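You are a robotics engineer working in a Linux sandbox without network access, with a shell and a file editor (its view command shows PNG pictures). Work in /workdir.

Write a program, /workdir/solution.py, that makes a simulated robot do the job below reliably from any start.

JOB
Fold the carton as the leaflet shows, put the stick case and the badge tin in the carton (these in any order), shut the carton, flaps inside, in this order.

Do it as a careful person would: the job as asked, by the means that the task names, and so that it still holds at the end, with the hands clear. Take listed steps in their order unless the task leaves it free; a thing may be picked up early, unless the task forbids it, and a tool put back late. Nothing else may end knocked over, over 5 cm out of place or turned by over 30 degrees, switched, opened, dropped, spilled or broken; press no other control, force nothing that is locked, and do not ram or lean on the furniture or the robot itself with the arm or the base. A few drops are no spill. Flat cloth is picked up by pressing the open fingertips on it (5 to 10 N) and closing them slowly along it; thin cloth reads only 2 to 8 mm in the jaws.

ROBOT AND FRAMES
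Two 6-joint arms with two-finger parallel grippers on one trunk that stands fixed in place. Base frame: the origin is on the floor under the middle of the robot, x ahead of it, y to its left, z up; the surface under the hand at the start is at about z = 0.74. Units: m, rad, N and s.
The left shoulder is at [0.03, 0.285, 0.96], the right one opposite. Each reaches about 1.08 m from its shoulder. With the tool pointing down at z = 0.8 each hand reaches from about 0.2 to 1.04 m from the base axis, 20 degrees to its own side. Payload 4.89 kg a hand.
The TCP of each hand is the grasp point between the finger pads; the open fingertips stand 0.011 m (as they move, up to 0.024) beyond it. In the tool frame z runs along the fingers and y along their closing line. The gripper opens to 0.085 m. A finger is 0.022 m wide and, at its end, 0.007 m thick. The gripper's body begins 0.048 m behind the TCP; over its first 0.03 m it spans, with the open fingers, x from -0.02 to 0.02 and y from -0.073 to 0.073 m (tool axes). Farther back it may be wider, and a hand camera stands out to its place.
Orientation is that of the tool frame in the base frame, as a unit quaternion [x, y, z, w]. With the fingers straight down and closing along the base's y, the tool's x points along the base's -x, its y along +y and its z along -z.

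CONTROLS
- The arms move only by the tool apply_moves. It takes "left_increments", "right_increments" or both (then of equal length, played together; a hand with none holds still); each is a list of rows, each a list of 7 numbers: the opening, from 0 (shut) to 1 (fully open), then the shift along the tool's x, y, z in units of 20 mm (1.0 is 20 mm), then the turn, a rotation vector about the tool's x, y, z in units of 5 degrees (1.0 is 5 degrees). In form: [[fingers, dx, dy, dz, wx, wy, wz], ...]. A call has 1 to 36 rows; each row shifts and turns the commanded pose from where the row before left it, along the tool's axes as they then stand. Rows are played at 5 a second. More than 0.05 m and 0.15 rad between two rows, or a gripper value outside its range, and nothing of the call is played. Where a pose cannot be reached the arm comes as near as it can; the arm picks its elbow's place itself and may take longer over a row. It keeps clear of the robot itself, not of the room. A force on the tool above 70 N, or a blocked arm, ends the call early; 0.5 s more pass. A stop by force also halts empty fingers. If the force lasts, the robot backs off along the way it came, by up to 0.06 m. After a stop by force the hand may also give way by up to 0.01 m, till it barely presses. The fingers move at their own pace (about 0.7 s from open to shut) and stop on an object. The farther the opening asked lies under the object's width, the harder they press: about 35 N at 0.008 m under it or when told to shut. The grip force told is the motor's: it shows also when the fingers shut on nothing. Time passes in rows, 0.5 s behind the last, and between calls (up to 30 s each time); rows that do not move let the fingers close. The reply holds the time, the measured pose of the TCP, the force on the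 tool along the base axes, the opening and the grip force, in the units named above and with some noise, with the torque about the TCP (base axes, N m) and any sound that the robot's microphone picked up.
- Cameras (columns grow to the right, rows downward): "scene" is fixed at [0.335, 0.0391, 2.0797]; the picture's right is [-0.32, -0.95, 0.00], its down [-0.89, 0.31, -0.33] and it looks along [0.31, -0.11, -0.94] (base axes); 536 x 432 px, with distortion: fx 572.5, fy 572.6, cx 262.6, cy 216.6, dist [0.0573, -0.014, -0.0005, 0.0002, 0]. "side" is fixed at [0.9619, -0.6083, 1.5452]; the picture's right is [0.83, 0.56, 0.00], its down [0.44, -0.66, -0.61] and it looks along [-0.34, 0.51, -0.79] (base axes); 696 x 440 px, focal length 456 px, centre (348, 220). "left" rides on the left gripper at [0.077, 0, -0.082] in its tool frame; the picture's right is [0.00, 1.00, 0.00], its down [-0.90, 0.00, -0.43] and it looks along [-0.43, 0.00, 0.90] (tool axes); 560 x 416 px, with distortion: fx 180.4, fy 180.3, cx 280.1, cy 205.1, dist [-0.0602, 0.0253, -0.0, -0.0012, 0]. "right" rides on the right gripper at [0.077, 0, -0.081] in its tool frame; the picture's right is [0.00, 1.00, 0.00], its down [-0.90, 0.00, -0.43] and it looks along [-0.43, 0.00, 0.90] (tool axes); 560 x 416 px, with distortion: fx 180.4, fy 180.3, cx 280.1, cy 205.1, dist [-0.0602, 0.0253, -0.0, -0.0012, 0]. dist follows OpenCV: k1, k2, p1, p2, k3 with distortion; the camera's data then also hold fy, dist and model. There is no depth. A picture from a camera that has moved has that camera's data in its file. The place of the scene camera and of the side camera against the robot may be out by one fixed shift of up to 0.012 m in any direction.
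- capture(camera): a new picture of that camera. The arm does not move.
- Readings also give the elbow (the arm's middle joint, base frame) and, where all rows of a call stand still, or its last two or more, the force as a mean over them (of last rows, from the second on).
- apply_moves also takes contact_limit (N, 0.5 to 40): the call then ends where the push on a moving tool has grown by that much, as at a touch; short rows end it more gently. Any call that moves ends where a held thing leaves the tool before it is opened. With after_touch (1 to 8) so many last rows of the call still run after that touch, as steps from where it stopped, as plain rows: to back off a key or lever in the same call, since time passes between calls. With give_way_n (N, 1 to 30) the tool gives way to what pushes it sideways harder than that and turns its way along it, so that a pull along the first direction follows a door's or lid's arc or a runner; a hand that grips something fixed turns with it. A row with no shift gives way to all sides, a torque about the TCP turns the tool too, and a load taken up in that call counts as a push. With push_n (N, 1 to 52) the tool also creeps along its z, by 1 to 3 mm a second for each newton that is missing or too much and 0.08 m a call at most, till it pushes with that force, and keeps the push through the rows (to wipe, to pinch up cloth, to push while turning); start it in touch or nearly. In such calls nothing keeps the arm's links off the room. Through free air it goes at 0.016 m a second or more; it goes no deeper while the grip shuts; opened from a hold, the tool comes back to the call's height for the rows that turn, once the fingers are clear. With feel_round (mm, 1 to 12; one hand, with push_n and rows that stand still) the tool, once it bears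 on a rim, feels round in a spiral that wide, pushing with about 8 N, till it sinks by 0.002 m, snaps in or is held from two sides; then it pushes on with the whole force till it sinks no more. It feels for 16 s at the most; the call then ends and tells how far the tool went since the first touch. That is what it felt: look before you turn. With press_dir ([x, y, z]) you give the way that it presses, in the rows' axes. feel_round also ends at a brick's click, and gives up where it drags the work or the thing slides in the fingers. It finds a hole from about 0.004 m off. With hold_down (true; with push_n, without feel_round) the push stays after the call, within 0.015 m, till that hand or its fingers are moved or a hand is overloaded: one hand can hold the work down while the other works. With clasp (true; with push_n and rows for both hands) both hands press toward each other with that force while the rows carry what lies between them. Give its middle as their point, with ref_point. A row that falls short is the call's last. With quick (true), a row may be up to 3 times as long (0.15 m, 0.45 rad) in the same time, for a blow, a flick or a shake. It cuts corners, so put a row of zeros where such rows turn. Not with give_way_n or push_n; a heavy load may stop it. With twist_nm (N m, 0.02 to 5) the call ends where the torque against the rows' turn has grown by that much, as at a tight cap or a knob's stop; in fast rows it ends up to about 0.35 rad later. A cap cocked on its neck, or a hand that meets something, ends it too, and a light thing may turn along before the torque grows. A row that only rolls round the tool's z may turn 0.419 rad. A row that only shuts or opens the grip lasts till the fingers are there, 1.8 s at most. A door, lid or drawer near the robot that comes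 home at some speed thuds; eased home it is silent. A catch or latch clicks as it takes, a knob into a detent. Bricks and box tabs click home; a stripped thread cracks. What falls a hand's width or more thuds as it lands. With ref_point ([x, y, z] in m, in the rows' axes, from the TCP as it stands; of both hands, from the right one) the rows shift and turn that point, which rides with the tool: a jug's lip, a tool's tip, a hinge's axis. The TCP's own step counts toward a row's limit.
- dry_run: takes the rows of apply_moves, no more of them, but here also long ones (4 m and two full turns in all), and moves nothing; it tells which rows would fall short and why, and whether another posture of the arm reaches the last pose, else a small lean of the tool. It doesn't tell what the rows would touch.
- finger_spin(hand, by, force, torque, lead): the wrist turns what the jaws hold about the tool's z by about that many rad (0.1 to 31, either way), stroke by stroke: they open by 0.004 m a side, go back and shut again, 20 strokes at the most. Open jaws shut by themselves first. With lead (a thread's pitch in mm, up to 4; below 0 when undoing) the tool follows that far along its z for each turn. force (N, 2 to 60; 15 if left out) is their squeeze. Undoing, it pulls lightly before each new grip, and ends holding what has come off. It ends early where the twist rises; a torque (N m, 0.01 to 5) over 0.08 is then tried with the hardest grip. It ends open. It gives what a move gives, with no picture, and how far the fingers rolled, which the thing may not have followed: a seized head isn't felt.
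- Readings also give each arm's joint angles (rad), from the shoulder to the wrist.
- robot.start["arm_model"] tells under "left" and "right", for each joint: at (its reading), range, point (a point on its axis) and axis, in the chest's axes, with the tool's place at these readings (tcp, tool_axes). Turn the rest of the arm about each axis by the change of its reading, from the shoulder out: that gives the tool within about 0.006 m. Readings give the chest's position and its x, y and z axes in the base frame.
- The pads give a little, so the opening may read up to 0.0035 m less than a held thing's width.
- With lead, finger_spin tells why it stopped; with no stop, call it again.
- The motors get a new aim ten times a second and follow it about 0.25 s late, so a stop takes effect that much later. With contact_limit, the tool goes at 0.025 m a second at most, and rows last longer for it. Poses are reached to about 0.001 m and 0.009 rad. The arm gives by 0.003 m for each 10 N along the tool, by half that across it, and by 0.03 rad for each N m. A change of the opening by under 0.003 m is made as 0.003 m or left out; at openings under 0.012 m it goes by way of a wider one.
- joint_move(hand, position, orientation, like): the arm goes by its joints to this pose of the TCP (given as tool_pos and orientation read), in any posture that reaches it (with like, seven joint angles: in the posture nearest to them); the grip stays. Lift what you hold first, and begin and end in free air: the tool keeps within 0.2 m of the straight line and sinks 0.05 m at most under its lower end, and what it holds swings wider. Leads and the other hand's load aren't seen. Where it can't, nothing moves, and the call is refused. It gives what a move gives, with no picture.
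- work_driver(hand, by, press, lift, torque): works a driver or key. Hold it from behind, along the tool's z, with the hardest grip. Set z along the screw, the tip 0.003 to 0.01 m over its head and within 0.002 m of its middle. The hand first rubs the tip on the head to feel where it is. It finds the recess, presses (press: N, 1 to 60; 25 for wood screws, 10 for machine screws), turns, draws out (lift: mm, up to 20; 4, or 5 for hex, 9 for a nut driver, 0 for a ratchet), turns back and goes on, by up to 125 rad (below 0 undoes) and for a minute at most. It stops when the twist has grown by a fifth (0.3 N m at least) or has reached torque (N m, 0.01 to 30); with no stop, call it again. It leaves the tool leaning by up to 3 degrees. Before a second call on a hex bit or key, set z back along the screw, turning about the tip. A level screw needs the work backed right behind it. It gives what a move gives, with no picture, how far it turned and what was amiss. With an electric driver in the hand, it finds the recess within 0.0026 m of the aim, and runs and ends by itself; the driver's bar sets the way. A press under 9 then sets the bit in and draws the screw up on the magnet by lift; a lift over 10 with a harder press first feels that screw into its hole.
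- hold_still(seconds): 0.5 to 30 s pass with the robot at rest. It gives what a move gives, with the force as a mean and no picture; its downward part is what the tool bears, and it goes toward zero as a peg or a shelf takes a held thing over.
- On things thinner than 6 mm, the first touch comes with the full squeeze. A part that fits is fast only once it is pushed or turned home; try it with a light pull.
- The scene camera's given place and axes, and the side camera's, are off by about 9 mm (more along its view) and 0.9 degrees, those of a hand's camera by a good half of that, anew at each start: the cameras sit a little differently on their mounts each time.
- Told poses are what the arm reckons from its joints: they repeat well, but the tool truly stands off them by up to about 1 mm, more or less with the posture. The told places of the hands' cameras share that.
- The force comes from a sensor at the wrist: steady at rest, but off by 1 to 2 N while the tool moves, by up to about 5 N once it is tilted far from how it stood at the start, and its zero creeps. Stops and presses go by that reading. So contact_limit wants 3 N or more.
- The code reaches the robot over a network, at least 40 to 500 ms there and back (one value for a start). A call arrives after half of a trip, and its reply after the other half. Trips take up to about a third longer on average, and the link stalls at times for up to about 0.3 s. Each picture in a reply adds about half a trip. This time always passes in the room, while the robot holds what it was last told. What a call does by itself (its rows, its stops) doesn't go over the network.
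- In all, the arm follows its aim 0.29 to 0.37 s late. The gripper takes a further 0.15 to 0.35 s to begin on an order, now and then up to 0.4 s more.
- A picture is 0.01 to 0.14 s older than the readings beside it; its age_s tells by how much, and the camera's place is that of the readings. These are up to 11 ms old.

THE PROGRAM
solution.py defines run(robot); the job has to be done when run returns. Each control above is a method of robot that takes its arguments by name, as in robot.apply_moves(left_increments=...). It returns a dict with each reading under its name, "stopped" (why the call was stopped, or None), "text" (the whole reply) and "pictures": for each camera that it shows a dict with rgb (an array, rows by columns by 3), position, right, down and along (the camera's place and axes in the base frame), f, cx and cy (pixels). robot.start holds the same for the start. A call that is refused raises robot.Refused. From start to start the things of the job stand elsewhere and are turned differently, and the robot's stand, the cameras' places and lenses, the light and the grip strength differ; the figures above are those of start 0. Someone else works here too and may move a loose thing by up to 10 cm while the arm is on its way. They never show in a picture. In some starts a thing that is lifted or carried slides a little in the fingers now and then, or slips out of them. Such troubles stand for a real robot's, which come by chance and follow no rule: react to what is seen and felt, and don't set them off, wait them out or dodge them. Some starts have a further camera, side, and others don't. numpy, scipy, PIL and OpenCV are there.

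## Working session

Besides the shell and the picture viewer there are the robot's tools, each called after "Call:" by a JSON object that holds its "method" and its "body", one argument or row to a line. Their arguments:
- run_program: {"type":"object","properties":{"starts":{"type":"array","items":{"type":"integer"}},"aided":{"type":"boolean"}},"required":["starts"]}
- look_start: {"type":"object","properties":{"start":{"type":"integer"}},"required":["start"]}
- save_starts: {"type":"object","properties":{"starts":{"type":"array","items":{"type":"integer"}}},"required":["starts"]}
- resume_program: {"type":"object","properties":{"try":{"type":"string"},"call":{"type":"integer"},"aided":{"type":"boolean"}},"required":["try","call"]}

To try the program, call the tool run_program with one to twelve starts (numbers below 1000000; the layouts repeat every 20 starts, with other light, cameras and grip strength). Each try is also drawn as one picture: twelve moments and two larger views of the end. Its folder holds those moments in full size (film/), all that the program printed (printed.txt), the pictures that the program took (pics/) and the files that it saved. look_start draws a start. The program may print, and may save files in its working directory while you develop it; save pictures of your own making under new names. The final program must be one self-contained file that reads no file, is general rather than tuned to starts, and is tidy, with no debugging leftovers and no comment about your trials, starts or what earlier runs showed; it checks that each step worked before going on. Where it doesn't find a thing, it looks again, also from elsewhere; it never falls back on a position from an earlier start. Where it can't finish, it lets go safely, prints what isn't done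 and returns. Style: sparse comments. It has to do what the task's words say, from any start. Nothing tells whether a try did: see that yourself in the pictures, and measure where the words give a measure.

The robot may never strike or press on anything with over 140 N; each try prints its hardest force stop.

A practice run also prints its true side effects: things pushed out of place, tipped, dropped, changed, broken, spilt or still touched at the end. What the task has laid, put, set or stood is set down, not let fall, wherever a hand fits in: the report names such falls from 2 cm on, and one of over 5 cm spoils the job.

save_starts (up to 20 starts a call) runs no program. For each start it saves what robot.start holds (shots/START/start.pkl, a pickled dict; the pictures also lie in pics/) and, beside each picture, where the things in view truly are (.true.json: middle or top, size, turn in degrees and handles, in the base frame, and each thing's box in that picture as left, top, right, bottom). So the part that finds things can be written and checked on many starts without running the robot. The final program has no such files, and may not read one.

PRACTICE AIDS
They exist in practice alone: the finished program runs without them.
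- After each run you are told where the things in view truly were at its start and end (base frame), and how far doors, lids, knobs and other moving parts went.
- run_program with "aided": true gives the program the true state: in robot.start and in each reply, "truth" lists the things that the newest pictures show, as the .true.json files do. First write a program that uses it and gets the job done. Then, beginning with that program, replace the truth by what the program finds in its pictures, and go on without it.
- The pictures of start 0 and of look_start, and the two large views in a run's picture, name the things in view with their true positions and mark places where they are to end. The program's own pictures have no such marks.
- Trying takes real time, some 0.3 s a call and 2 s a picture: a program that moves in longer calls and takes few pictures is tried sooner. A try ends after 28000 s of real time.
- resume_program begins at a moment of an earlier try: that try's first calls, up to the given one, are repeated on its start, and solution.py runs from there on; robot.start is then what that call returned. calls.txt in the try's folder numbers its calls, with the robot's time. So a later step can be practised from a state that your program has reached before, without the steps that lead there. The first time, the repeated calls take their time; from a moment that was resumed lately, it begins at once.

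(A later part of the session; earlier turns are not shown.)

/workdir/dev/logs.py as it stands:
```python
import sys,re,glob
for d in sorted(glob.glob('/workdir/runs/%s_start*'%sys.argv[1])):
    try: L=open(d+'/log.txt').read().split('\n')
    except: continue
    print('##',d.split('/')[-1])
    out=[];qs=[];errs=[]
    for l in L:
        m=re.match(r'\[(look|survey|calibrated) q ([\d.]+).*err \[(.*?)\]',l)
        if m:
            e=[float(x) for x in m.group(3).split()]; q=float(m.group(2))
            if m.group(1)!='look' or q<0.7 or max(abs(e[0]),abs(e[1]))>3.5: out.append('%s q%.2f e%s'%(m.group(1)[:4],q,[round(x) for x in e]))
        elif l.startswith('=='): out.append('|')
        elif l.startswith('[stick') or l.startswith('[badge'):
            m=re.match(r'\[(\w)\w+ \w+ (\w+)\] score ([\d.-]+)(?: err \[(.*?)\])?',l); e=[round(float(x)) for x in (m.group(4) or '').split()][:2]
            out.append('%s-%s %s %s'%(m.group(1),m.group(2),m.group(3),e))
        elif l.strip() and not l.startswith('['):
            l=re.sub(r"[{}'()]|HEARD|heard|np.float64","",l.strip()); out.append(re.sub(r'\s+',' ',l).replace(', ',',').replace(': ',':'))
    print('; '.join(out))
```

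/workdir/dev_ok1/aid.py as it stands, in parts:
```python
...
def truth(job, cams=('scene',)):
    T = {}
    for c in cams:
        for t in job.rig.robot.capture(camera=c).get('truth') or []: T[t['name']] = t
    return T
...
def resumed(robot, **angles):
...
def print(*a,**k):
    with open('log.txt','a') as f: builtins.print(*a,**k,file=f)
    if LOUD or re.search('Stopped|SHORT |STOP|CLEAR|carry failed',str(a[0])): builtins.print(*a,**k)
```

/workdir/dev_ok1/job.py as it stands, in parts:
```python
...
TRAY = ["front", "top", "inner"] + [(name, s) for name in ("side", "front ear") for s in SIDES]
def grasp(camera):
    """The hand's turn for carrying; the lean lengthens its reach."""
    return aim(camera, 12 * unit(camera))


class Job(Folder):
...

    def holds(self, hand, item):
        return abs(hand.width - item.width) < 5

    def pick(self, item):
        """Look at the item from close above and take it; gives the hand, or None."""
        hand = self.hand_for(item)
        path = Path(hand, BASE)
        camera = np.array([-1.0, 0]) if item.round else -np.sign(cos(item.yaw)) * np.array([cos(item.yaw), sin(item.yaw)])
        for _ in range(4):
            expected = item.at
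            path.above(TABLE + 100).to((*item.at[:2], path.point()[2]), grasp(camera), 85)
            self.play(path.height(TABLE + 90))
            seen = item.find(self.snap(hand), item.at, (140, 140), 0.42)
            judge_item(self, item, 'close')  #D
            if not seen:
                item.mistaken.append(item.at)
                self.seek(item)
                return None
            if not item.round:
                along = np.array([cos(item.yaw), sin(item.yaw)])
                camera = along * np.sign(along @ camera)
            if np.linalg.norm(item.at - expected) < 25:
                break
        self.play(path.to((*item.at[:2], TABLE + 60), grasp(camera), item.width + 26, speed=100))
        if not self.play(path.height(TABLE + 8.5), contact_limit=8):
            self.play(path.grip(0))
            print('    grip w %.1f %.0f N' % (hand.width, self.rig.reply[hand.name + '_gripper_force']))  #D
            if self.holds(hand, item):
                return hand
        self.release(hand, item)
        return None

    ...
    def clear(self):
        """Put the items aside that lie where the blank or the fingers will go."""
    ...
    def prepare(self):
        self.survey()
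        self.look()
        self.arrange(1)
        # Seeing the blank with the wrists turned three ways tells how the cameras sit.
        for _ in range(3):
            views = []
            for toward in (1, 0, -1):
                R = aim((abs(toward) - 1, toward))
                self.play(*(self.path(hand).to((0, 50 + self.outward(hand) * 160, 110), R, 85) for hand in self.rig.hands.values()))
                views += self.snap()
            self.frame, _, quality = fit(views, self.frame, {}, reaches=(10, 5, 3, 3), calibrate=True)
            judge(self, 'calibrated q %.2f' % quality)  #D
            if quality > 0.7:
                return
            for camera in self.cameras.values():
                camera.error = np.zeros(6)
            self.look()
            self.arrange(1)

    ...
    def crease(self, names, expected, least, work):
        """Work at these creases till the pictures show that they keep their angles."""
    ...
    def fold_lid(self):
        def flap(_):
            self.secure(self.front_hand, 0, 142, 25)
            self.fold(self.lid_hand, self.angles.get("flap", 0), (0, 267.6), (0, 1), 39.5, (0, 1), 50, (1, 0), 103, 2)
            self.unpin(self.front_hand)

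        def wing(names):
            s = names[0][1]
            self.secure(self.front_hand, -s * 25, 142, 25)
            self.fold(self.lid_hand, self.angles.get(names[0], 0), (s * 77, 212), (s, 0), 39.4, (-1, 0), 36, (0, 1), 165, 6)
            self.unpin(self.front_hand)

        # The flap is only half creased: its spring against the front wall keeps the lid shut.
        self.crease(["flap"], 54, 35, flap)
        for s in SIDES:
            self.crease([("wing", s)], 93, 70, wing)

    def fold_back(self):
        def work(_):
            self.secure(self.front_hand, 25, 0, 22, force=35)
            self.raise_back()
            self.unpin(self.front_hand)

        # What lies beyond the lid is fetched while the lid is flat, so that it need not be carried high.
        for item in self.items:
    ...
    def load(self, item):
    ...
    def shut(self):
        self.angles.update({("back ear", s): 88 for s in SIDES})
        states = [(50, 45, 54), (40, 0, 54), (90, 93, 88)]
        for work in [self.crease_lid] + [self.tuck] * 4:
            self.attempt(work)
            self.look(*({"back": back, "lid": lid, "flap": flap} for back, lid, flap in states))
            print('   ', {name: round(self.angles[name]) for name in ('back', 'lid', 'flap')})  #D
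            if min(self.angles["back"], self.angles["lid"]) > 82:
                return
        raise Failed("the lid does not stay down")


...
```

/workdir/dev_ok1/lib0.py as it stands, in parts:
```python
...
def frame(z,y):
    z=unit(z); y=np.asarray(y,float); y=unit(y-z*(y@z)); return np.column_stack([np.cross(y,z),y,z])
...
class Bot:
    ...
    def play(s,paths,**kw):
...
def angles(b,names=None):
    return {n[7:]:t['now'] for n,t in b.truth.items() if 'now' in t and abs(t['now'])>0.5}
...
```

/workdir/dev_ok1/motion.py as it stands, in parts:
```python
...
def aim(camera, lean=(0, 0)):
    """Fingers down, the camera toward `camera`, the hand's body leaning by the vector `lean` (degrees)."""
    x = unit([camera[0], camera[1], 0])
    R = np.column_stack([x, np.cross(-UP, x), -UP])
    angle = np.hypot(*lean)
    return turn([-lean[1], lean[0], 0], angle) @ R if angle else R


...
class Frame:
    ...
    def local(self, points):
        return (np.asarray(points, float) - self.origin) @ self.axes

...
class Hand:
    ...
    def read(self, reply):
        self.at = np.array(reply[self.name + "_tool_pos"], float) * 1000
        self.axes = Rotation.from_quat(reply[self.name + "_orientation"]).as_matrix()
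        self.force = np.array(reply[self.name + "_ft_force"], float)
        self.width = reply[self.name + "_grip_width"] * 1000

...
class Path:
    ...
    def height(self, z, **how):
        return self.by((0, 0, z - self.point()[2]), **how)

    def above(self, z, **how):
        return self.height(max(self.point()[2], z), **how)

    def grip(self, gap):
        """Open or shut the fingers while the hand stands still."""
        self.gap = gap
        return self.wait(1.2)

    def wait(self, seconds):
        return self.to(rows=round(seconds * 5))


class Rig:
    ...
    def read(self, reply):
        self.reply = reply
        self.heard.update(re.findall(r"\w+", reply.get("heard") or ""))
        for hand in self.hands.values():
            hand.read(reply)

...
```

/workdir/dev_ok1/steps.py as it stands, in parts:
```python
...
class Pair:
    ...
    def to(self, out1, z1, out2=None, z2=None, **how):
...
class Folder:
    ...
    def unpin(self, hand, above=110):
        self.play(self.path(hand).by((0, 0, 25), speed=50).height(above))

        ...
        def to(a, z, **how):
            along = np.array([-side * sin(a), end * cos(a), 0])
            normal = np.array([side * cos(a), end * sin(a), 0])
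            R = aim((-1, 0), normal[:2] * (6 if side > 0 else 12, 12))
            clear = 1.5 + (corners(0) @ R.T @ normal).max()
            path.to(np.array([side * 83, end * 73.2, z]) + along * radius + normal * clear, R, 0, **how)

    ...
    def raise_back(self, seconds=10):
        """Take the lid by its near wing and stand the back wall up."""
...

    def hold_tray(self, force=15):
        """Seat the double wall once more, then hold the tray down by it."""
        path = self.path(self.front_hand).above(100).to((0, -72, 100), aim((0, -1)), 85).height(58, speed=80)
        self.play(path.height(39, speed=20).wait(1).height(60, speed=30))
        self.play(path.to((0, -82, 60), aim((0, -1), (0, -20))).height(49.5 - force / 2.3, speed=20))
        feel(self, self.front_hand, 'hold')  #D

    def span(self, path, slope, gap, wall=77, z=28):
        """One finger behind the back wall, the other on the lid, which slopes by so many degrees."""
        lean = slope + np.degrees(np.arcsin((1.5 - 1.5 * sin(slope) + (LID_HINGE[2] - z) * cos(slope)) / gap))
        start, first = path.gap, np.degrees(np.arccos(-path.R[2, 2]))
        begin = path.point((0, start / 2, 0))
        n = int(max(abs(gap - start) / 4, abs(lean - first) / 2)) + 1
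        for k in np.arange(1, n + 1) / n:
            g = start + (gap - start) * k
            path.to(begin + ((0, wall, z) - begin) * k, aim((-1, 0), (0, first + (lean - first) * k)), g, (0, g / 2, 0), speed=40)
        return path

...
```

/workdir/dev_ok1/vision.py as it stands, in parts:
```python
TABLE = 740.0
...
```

```bash
cd /workdir && python3 - <<'EOF'
s=open('dev/steps.py').read()
i=s.index('    def hold_tray('); k=s.index('    def span(')
s=s[:i]+'''    def seat_wall(self):
        """Press the double wall down again; the pull on the lid lifts its tabs a little."""
        path = self.path(self.front_hand).above(100).to((0, -65, 100), aim((0, -1)), 85).height(58, speed=80)
        self.play(path.height(33, speed=20).wait(1).height(60, speed=30).height(110))

    def hold_tray(self, force=15):
        path = self.path(self.front_hand).above(100).to((0, -82, 100), aim((0, -1), (0, -20)), 85).height(60, speed=80)
        self.play(path.height(49.5 - force / 2.3, speed=20))

'''+s[k:]
open('dev/steps.py','w').write(s)

s=open('dev/job.py').read()
s=s.replace('''            self.raise_back()
            self.unpin(self.front_hand)
''','''            self.raise_back()
            self.unpin(self.front_hand)
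            self.seat_wall()
''')
s=s.replace('self.crease([("wing", s)], 93, 70, wing)','self.crease([("wing", s)], 93, 83, wing)')
s=s.replace('if min(self.angles["back"], self.angles["lid"]) > 82:','if self.angles["back"] + self.angles["lid"] > 170:')
s=s.replace('''        self.play(path.to((*item.at[:2], TABLE + 60), grasp(camera), item.width + 26, speed=100))
        if not self.play(path.height(TABLE + 8.5), contact_limit=8):
''','''        room, depth = (14, 9) if self.in_tray(item) else (26, 8.5)
        self.play(path.to((*item.at[:2], TABLE + 65), grasp(camera), item.width + room, speed=100))
        if not self.play(path.height(TABLE + depth), contact_limit=8):
''')
s=s.replace('''    def holds(self, hand, item):''','''    def in_tray(self, item):
        return self.locked and np.abs(self.frame.local(item.at)[:2]).max() < 75

    def holds(self, hand, item):''')
open('dev/job.py','w').write(s)
EOF
sed -n '/def pick/,/# Making room/p' dev/job.py | head -80; grep -n "" runs/058_start14/calls.txt | sed -n 255,300p | awk '{print $1,$2,$4}' | cut -d: -f2 | tr '\n' ';'
```

```text
    def pick(self, item):
        """Look at the item from close above and take it; gives the hand, or None."""
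        hand = self.hand_for(item)
        path = Path(hand, BASE)
        camera = np.array([-1.0, 0]) if item.round else -np.sign(cos(item.yaw)) * np.array([cos(item.yaw), sin(item.yaw)])
        for _ in range(4):
            expected = item.at
            path.above(TABLE + 100).to((*item.at[:2], path.point()[2]), grasp(camera), 85)
            self.play(path.height(TABLE + 90))
            seen = item.find(self.snap(hand), item.at, (140, 140), 0.42)
            judge_item(self, item, 'close')  #D
            if not seen:
                item.mistaken.append(item.at)
                self.seek(item)
                return None
            if not item.round:
                along = np.array([cos(item.yaw), sin(item.yaw)])
                camera = along * np.sign(along @ camera)
            if np.linalg.norm(item.at - expected) < 25:
                break
        room, depth = (14, 9) if self.in_tray(item) else (26, 8.5)
        self.play(path.to((*item.at[:2], TABLE + 65), grasp(camera), item.width + room, speed=100))
        if not self.play(path.height(TABLE + depth), contact_limit=8):
            self.play(path.grip(0))
            print('    grip w %.1f %.0f N' % (hand.width, self.rig.reply[hand.name + '_gripper_force']))  #D
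            if self.holds(hand, item):
                return hand
        self.release(hand, item)
        return None

    def release(self, hand, item):
        self.play(self.path(hand).grip(item.width + 14).above(90, speed=100))

    def carry(self, hand, item, places, R):
        """Carry the item along these places and lower it at the last; False if it is lost or meets something high."""
        path = self.path(hand).height(places[0][2], speed=60)
        for place in places:
            path.to(place, R, speed=120)
        if self.play(path.wait(0.4), carrying=True) not in (None, "short") or not self.holds(hand, item):
            return False
        self.play(path.height(-2), carrying=True, contact_limit=4)
        return self.holds(hand, item) and path.point()[2] < 16

    def move(self, item, route, camera=(-1, 0)):
        """Take the item along a route in the carton's frame and set it down at its end; gives the hand."""
        for _ in range(6):
            hand = self.pick(item)
            if not hand:
                continue
            path = self.path(hand)
            places = route(*path.point()[:2])
            R = min((grasp(camera), grasp(np.negative(camera))), key=lambda R: R[0, 0] - R[:, 0] @ path.R[:, 0])
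            done = self.carry(hand, item, places, R)
            if not done and self.holds(hand, item):
                self.carry(hand, item, [(*self.path(hand).point()[:2], 70), (*path.point()[:2], 70)], path.R)
            item.at, item.yaw = np.array([*hand.at[:2], TABLE + 12]), np.degrees(np.arctan2(hand.axes[1, 0], hand.axes[0, 0]))
            self.release(hand, item)
            if done:
                return hand
            print('    carry failed', hand.width)  #D
            self.look()
        raise Failed("the %s cannot be carried" % item.name)

    # Making room
255 563.0 apply_moves;256 564.1 apply_moves;257 565.2 hold_still;258 565.4 capture;259 573.0 apply_moves;260 579.4 apply_moves;261 590.0 hold_still;262 595.4 apply_moves;263 596.9 apply_moves;264 598.2 apply_moves;265 602.0 apply_moves;266 603.1 hold_still;267 603.2 capture;268 603.4 capture;269 607.2 apply_moves;270 608.3 hold_still;271 608.4 capture;272 609.6 apply_moves;273 612.4 apply_moves;274 615.0 apply_moves;275 620.6 apply_moves;276 624.1 apply_moves;277 628.1 apply_moves;278 630.6 apply_moves;279 631.7 hold_still;280 631.8 capture;281 635.5 apply_moves;282 636.5 hold_still;283 636.6 capture;284 636.8 capture;285 639.9 apply_moves;286 641.0 hold_still;287 641.1 capture;288 642.9 apply_moves;289 645.8 apply_moves;290 648.3 apply_moves;291 652.1 apply_moves;292 655.7 apply_moves;293 659.1 apply_moves;294 661.4 apply_moves;295 662.5 hold_still;296 662.6 capture;297 664.9 apply_moves;298 666.0 hold_still;299 666.1 capture;300 666.2 capture;
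```

```bash
cd /workdir && python3 - <<'EOF'
s=open('dev/job.py').read()
s=s.replace('''            if self.holds(hand, item):
                return hand
        self.release''','''            if self.holds(hand, item):
                item.mistaken.clear()
                return hand
        self.release''')
open('dev/job.py','w').write(s)
EOF
cat > dev/y10.py <<'EOF'
LOUD=True
DROPS={'stick case':[(-24,-72)], 'badge tin':[(88,-8)]}
_carry=Job.carry
def carry(self, hand, item, places, R):
    if DROPS[item.name]:
        u,v=DROPS[item.name].pop(0)
        path=self.path(hand).height(66,speed=60).to((u,v,66),R,speed=120).wait(0.4)
        self.play(path,carrying=True); self.play(path.grip(item.width+8).grip(0))
        T=truth(self,('scene',hand.name)); t=T.get(item.name); print('DROP',item.name,t and (self.frame.local(np.array(t['centre'])*1000),t['yaw'],t.get('tilt')))
        return False
    return _carry(self,hand,item,places,R)
Job.carry=carry
def run(robot):
    j=self=resumed(robot); j.locked=True; j.cheat=False; j.angles.update({n:90 for n in TRAY}); j.angles['lid']=0; j.tin.staged=True
    try:
        j.load(j.case); j.load(j.tin)
    except Failed as e: print('Stopped',e)
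EOF
./mk y10.py
```

```text
(no output)
```

Call:
{"method": "resume_program", "body": {
  "try": "058_start14",
  "call": 268,
  "aided": true
}}

```text
start 14: the program ran to its end; ended at 869 s after 178 calls; force stops 0; side effects: none; picture: runs/060_start14/film.png
truly, at the start (base frame, m): carton middle [0.645, 0.021, 0.741], turned 18.0 degrees; stick case middle [0.773, -0.354, 0.748], turned 49.0 degrees; carton inside top [0.644, 0.023, 0.743], turned 18.0 degrees; badge tin middle [0.878, 0.277, 0.748], turned -55.0 degrees; carton right lid wing middle [0.675, 0.24, 0.741], turned to 0.0 degrees (shut 90.0, open 0.0); carton lid flap middle [0.558, 0.295, 0.741], turned to 0.0 degrees (shut 90.0, open 0.0); carton inner wall middle [0.692, -0.127, 0.741], turned to 0.0 degrees (shut 90.0, open 0.0); carton lid middle [0.585, 0.208, 0.741], turned to 0.0 degrees (shut 90.0, open 0.0); carton wall top middle [0.683, -0.101, 0.741], turned to -0.0 degrees (shut 90.0, open 0.0); carton left front ear middle [0.575, -0.108, 0.741], turned to -0.0 degrees (shut 90.0, open 0.0); carton right back ear middle [0.715, 0.149, 0.741], turned to 0.0 degrees (shut 90.0, open 0.0); carton front wall middle [0.675, -0.075, 0.741], turned to -0.0 degrees (shut 90.0, open 0.0); carton back wall middle [0.614, 0.117, 0.741], turned to -0.0 degrees (shut 90.0, open 0.0); carton left lid wing middle [0.494, 0.182, 0.741], turned to 0.0 degrees (shut 90.0, open 0.0); carton right front ear middle [0.776, -0.045, 0.741], turned to -0.0 degrees (shut 90.0, open 0.0); carton left back ear middle [0.514, 0.085, 0.741], turned to 0.0 degrees (shut 90.0, open 0.0)
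truly, at the end (base frame, m): carton middle [0.612, -0.015, 0.741], turned -1.0 degrees; stick case middle [0.594, -0.011, 0.751], turned 86.0 degrees; carton inside top [0.612, -0.013, 0.743], turned -1.0 degrees; badge tin middle [0.704, -0.053, 0.765], turned -92.0 degrees; carton lid flap middle [0.618, 0.23, 0.857], turned to 52.3 degrees (shut 90.0, open 0.0); carton right lid wing middle [0.693, 0.157, 0.819], turned to 92.5 degrees (shut 90.0, open 0.0); carton lid middle [0.617, 0.165, 0.802], turned to -1.7 degrees (shut 90.0, open 0.0); carton left lid wing middle [0.54, 0.161, 0.819], turned to 90.1 degrees (shut 90.0, open 0.0); carton wall top middle [0.611, -0.088, 0.79], turned to 82.6 degrees (shut 90.0, open 0.0); carton right front ear middle [0.663, -0.089, 0.766], turned to 89.8 degrees (shut 90.0, open 0.0); carton front wall middle [0.611, -0.091, 0.766], turned to 89.5 degrees (shut 90.0, open 0.0); carton inner wall middle [0.611, -0.084, 0.767], turned to 96.4 degrees (shut 90.0, open 0.0); carton right back ear middle [0.669, 0.061, 0.766], turned to 83.0 degrees (shut 90.0, open 0.0); carton left front ear middle [0.558, -0.087, 0.766], turned to 89.7 degrees (shut 90.0, open 0.0); carton back wall middle [0.615, 0.083, 0.754], turned to 31.4 degrees (shut 90.0, open 0.0); carton left back ear middle [0.559, 0.063, 0.766], turned to 83.0 degrees (shut 90.0, open 0.0)
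truly, parts that move: carton right lid wing turns from 90 (shut) to 0 (open) degrees: 0 at the start, 0 to 157 on the way, 92.5 at the end; carton lid flap turns from 90 (shut) to 0 (open) degrees: 0 at the start, 0 to 101.1 on the way, 52.3 at the end; carton inner wall turns from 90 (shut) to 0 (open) degrees: 0 at the start, 0 to 121.3 on the way, 96.4 at the end; carton lid turns from 90 (shut) to 0 (open) degrees: 0 at the start, -9.8 to 0.3 on the way, -1.7 at the end; carton wall top turns from 90 (shut) to 0 (open) degrees: -0 at the start, -0.1 to 92.6 on the way, 82.6 at the end; carton left front ear turns from 90 (shut) to 0 (open) degrees: -0 at the start, -27.9 to 136.2 on the way, 89.7 at the end; carton right back ear turns from 90 (shut) to 0 (open) degrees: 0 at the start, -25.5 to 136.6 on the way, 83 at the end; carton front wall turns from 90 (shut) to 0 (open) degrees: -0 at the start, -0 to 92.1 on the way, 89.5 at the end
.0 tilt 0
[stick case close] score 0.73 err [9. 5. 4.] -1
    grip w 40.1 32 N
DROP stick case (array([ -20.2, -118.8,   32. ]), 89.0, 35)
    carry failed 54.1
[look q 0.22] t=633 #8 err [ 0.1 -0.  -0.1] at [614. -17.] -0.9 bw=41 
[look q 0.37] t=637 #10 err [ 0.2 -0.1 -0.1] at [614. -17.] -0.9  
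[look q 0.31] t=641 #12 err [ 0.2 -0.1 -0.1] at [614. -17.] -0.9  
[look q 0.35] t=646 #14 err [ 0.3  0.  -0.2] at [614. -17.] -0.8 ebr=85 
[look q 0.40] t=650 #16 err [4.2 0.8 0.9] at [614. -17.] -0.8  
[stick case close] score 0.58 err [ -0.5   4.6 -20. ] 9
    grip w 39.4 32 N
[look q 0.31] t=685 #20 err [ 4.6 -0.9  1. ] at [614. -15.] -0.9 bw=31 lid=-2 flap=52 
[look q 0.45] t=689 #22 err [ 4.3 -1.7 -2.4] at [614. -15.] -1.1 ebl=83 ebr=83 
[stick case loaded] score 0.67 err [ 3.7 19.9  1. ] 0
[stick case close] score 0.53 err [-4.3 -5.1  1. ] 0
[stick case close] score 0.67 err [-3.3 -2.1  1. ] 0
    grip w 40.1 32 N
[look q 0.32] t=725 #27 err [ 4.3 -1.7 -2.5] at [614. -15.] -0.9  
[look q 0.47] t=729 #29 err [ 5.4 -1.9 -3.2] at [614. -15.] -1.1  
[stick case loaded] score 0.67 err [-4.3 -0.8  1. ] 1
[badge tin close] score 0.73 err [ 8. -4.  4.] 
    grip w 51.3 32 N
DROP badge tin (array([ 79.4, -29.2,  58. ]), -61.0, 2)
    carry failed 65.60000000000001
[look q 0.27] t=758 #34 err [ 5.4 -2.3 -3.2] at [614. -15.] -1.1  
[look q 0.38] t=762 #36 err [ 5.4 -2.2 -3.2] at [614. -15.] -1.1  
[look q 0.39] t=766 #38 err [ 5.4 -2.2 -3.2] at [614. -15.] -1.1  
[look q 0.41] t=770 #40 err [0.9 1.2 2.1] at [614. -15.] -1.1  
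[badge tin close] score 0.53 err [ 32.3  -8.9 -46. ] 
[badge tin close] score 0.37 err [ 32.3  -8.9 -46. ] 
[badge tin seek] score 0.60 err [ 60.3  30.  -46. ] 
[badge tin close] score 0.50 err [ 23.3 -50.  -46. ] 
[badge tin close] score 0.48 err [ 69.3  22.  -46. ] 
[badge tin close] score 0.51 err [ -6.7 -21.  -46. ] 
[badge tin close] score 0.53 err [ 94.3  26.  -46. ] 
    grip w 0.0 26 N
[badge tin close] score 0.39 err [ 94.3  26.  -46. ] 
[badge tin seek] score 0.60 err [ 45.3 -58.  -46. ] 
[badge tin close] score 0.46 err [  6.3  27.  -46. ] 
[badge tin close] score 0.57 err [ 45.3 -45.  -46. ] 
[badge tin close] score 0.49 err [ 47.3  42.  -46. ] 
[badge tin close] score 0.50 err [ 42.3 -55.  -46. ] 
    grip w 0.0 26 N
[badge tin close] score 0.46 err [ 22.3  24.  -13. ] 
[badge tin close] score 0.12 err [ 22.3  24.  -13. ] 
SHORT right at [ 470. -160. 1051.] [-0.7 -2.8  0.6] [0.  0.4 0.5] play
Stopped the badge tin is not to be seen
```

```bash
cd /workdir && python3 - <<'EOF'
s=open('dev/job.py').read()
s=s.replace('''            if quality > 0.7:
                return
''','''            print('[cal]', {n: c.error.round(2).tolist() for n, c in self.cameras.items()})  #D
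            if quality > 0.7:
                return
''')
open('dev/job.py','w').write(s)
EOF
./mk none.py && python3 dev/fake2.py 0 4 17
```

```text
##### 0 edge 508.0
calls 235 t 664
##### 4 edge 558.0
calls 244 t 693
##### 17 edge 364.0
calls 243 t 687
```

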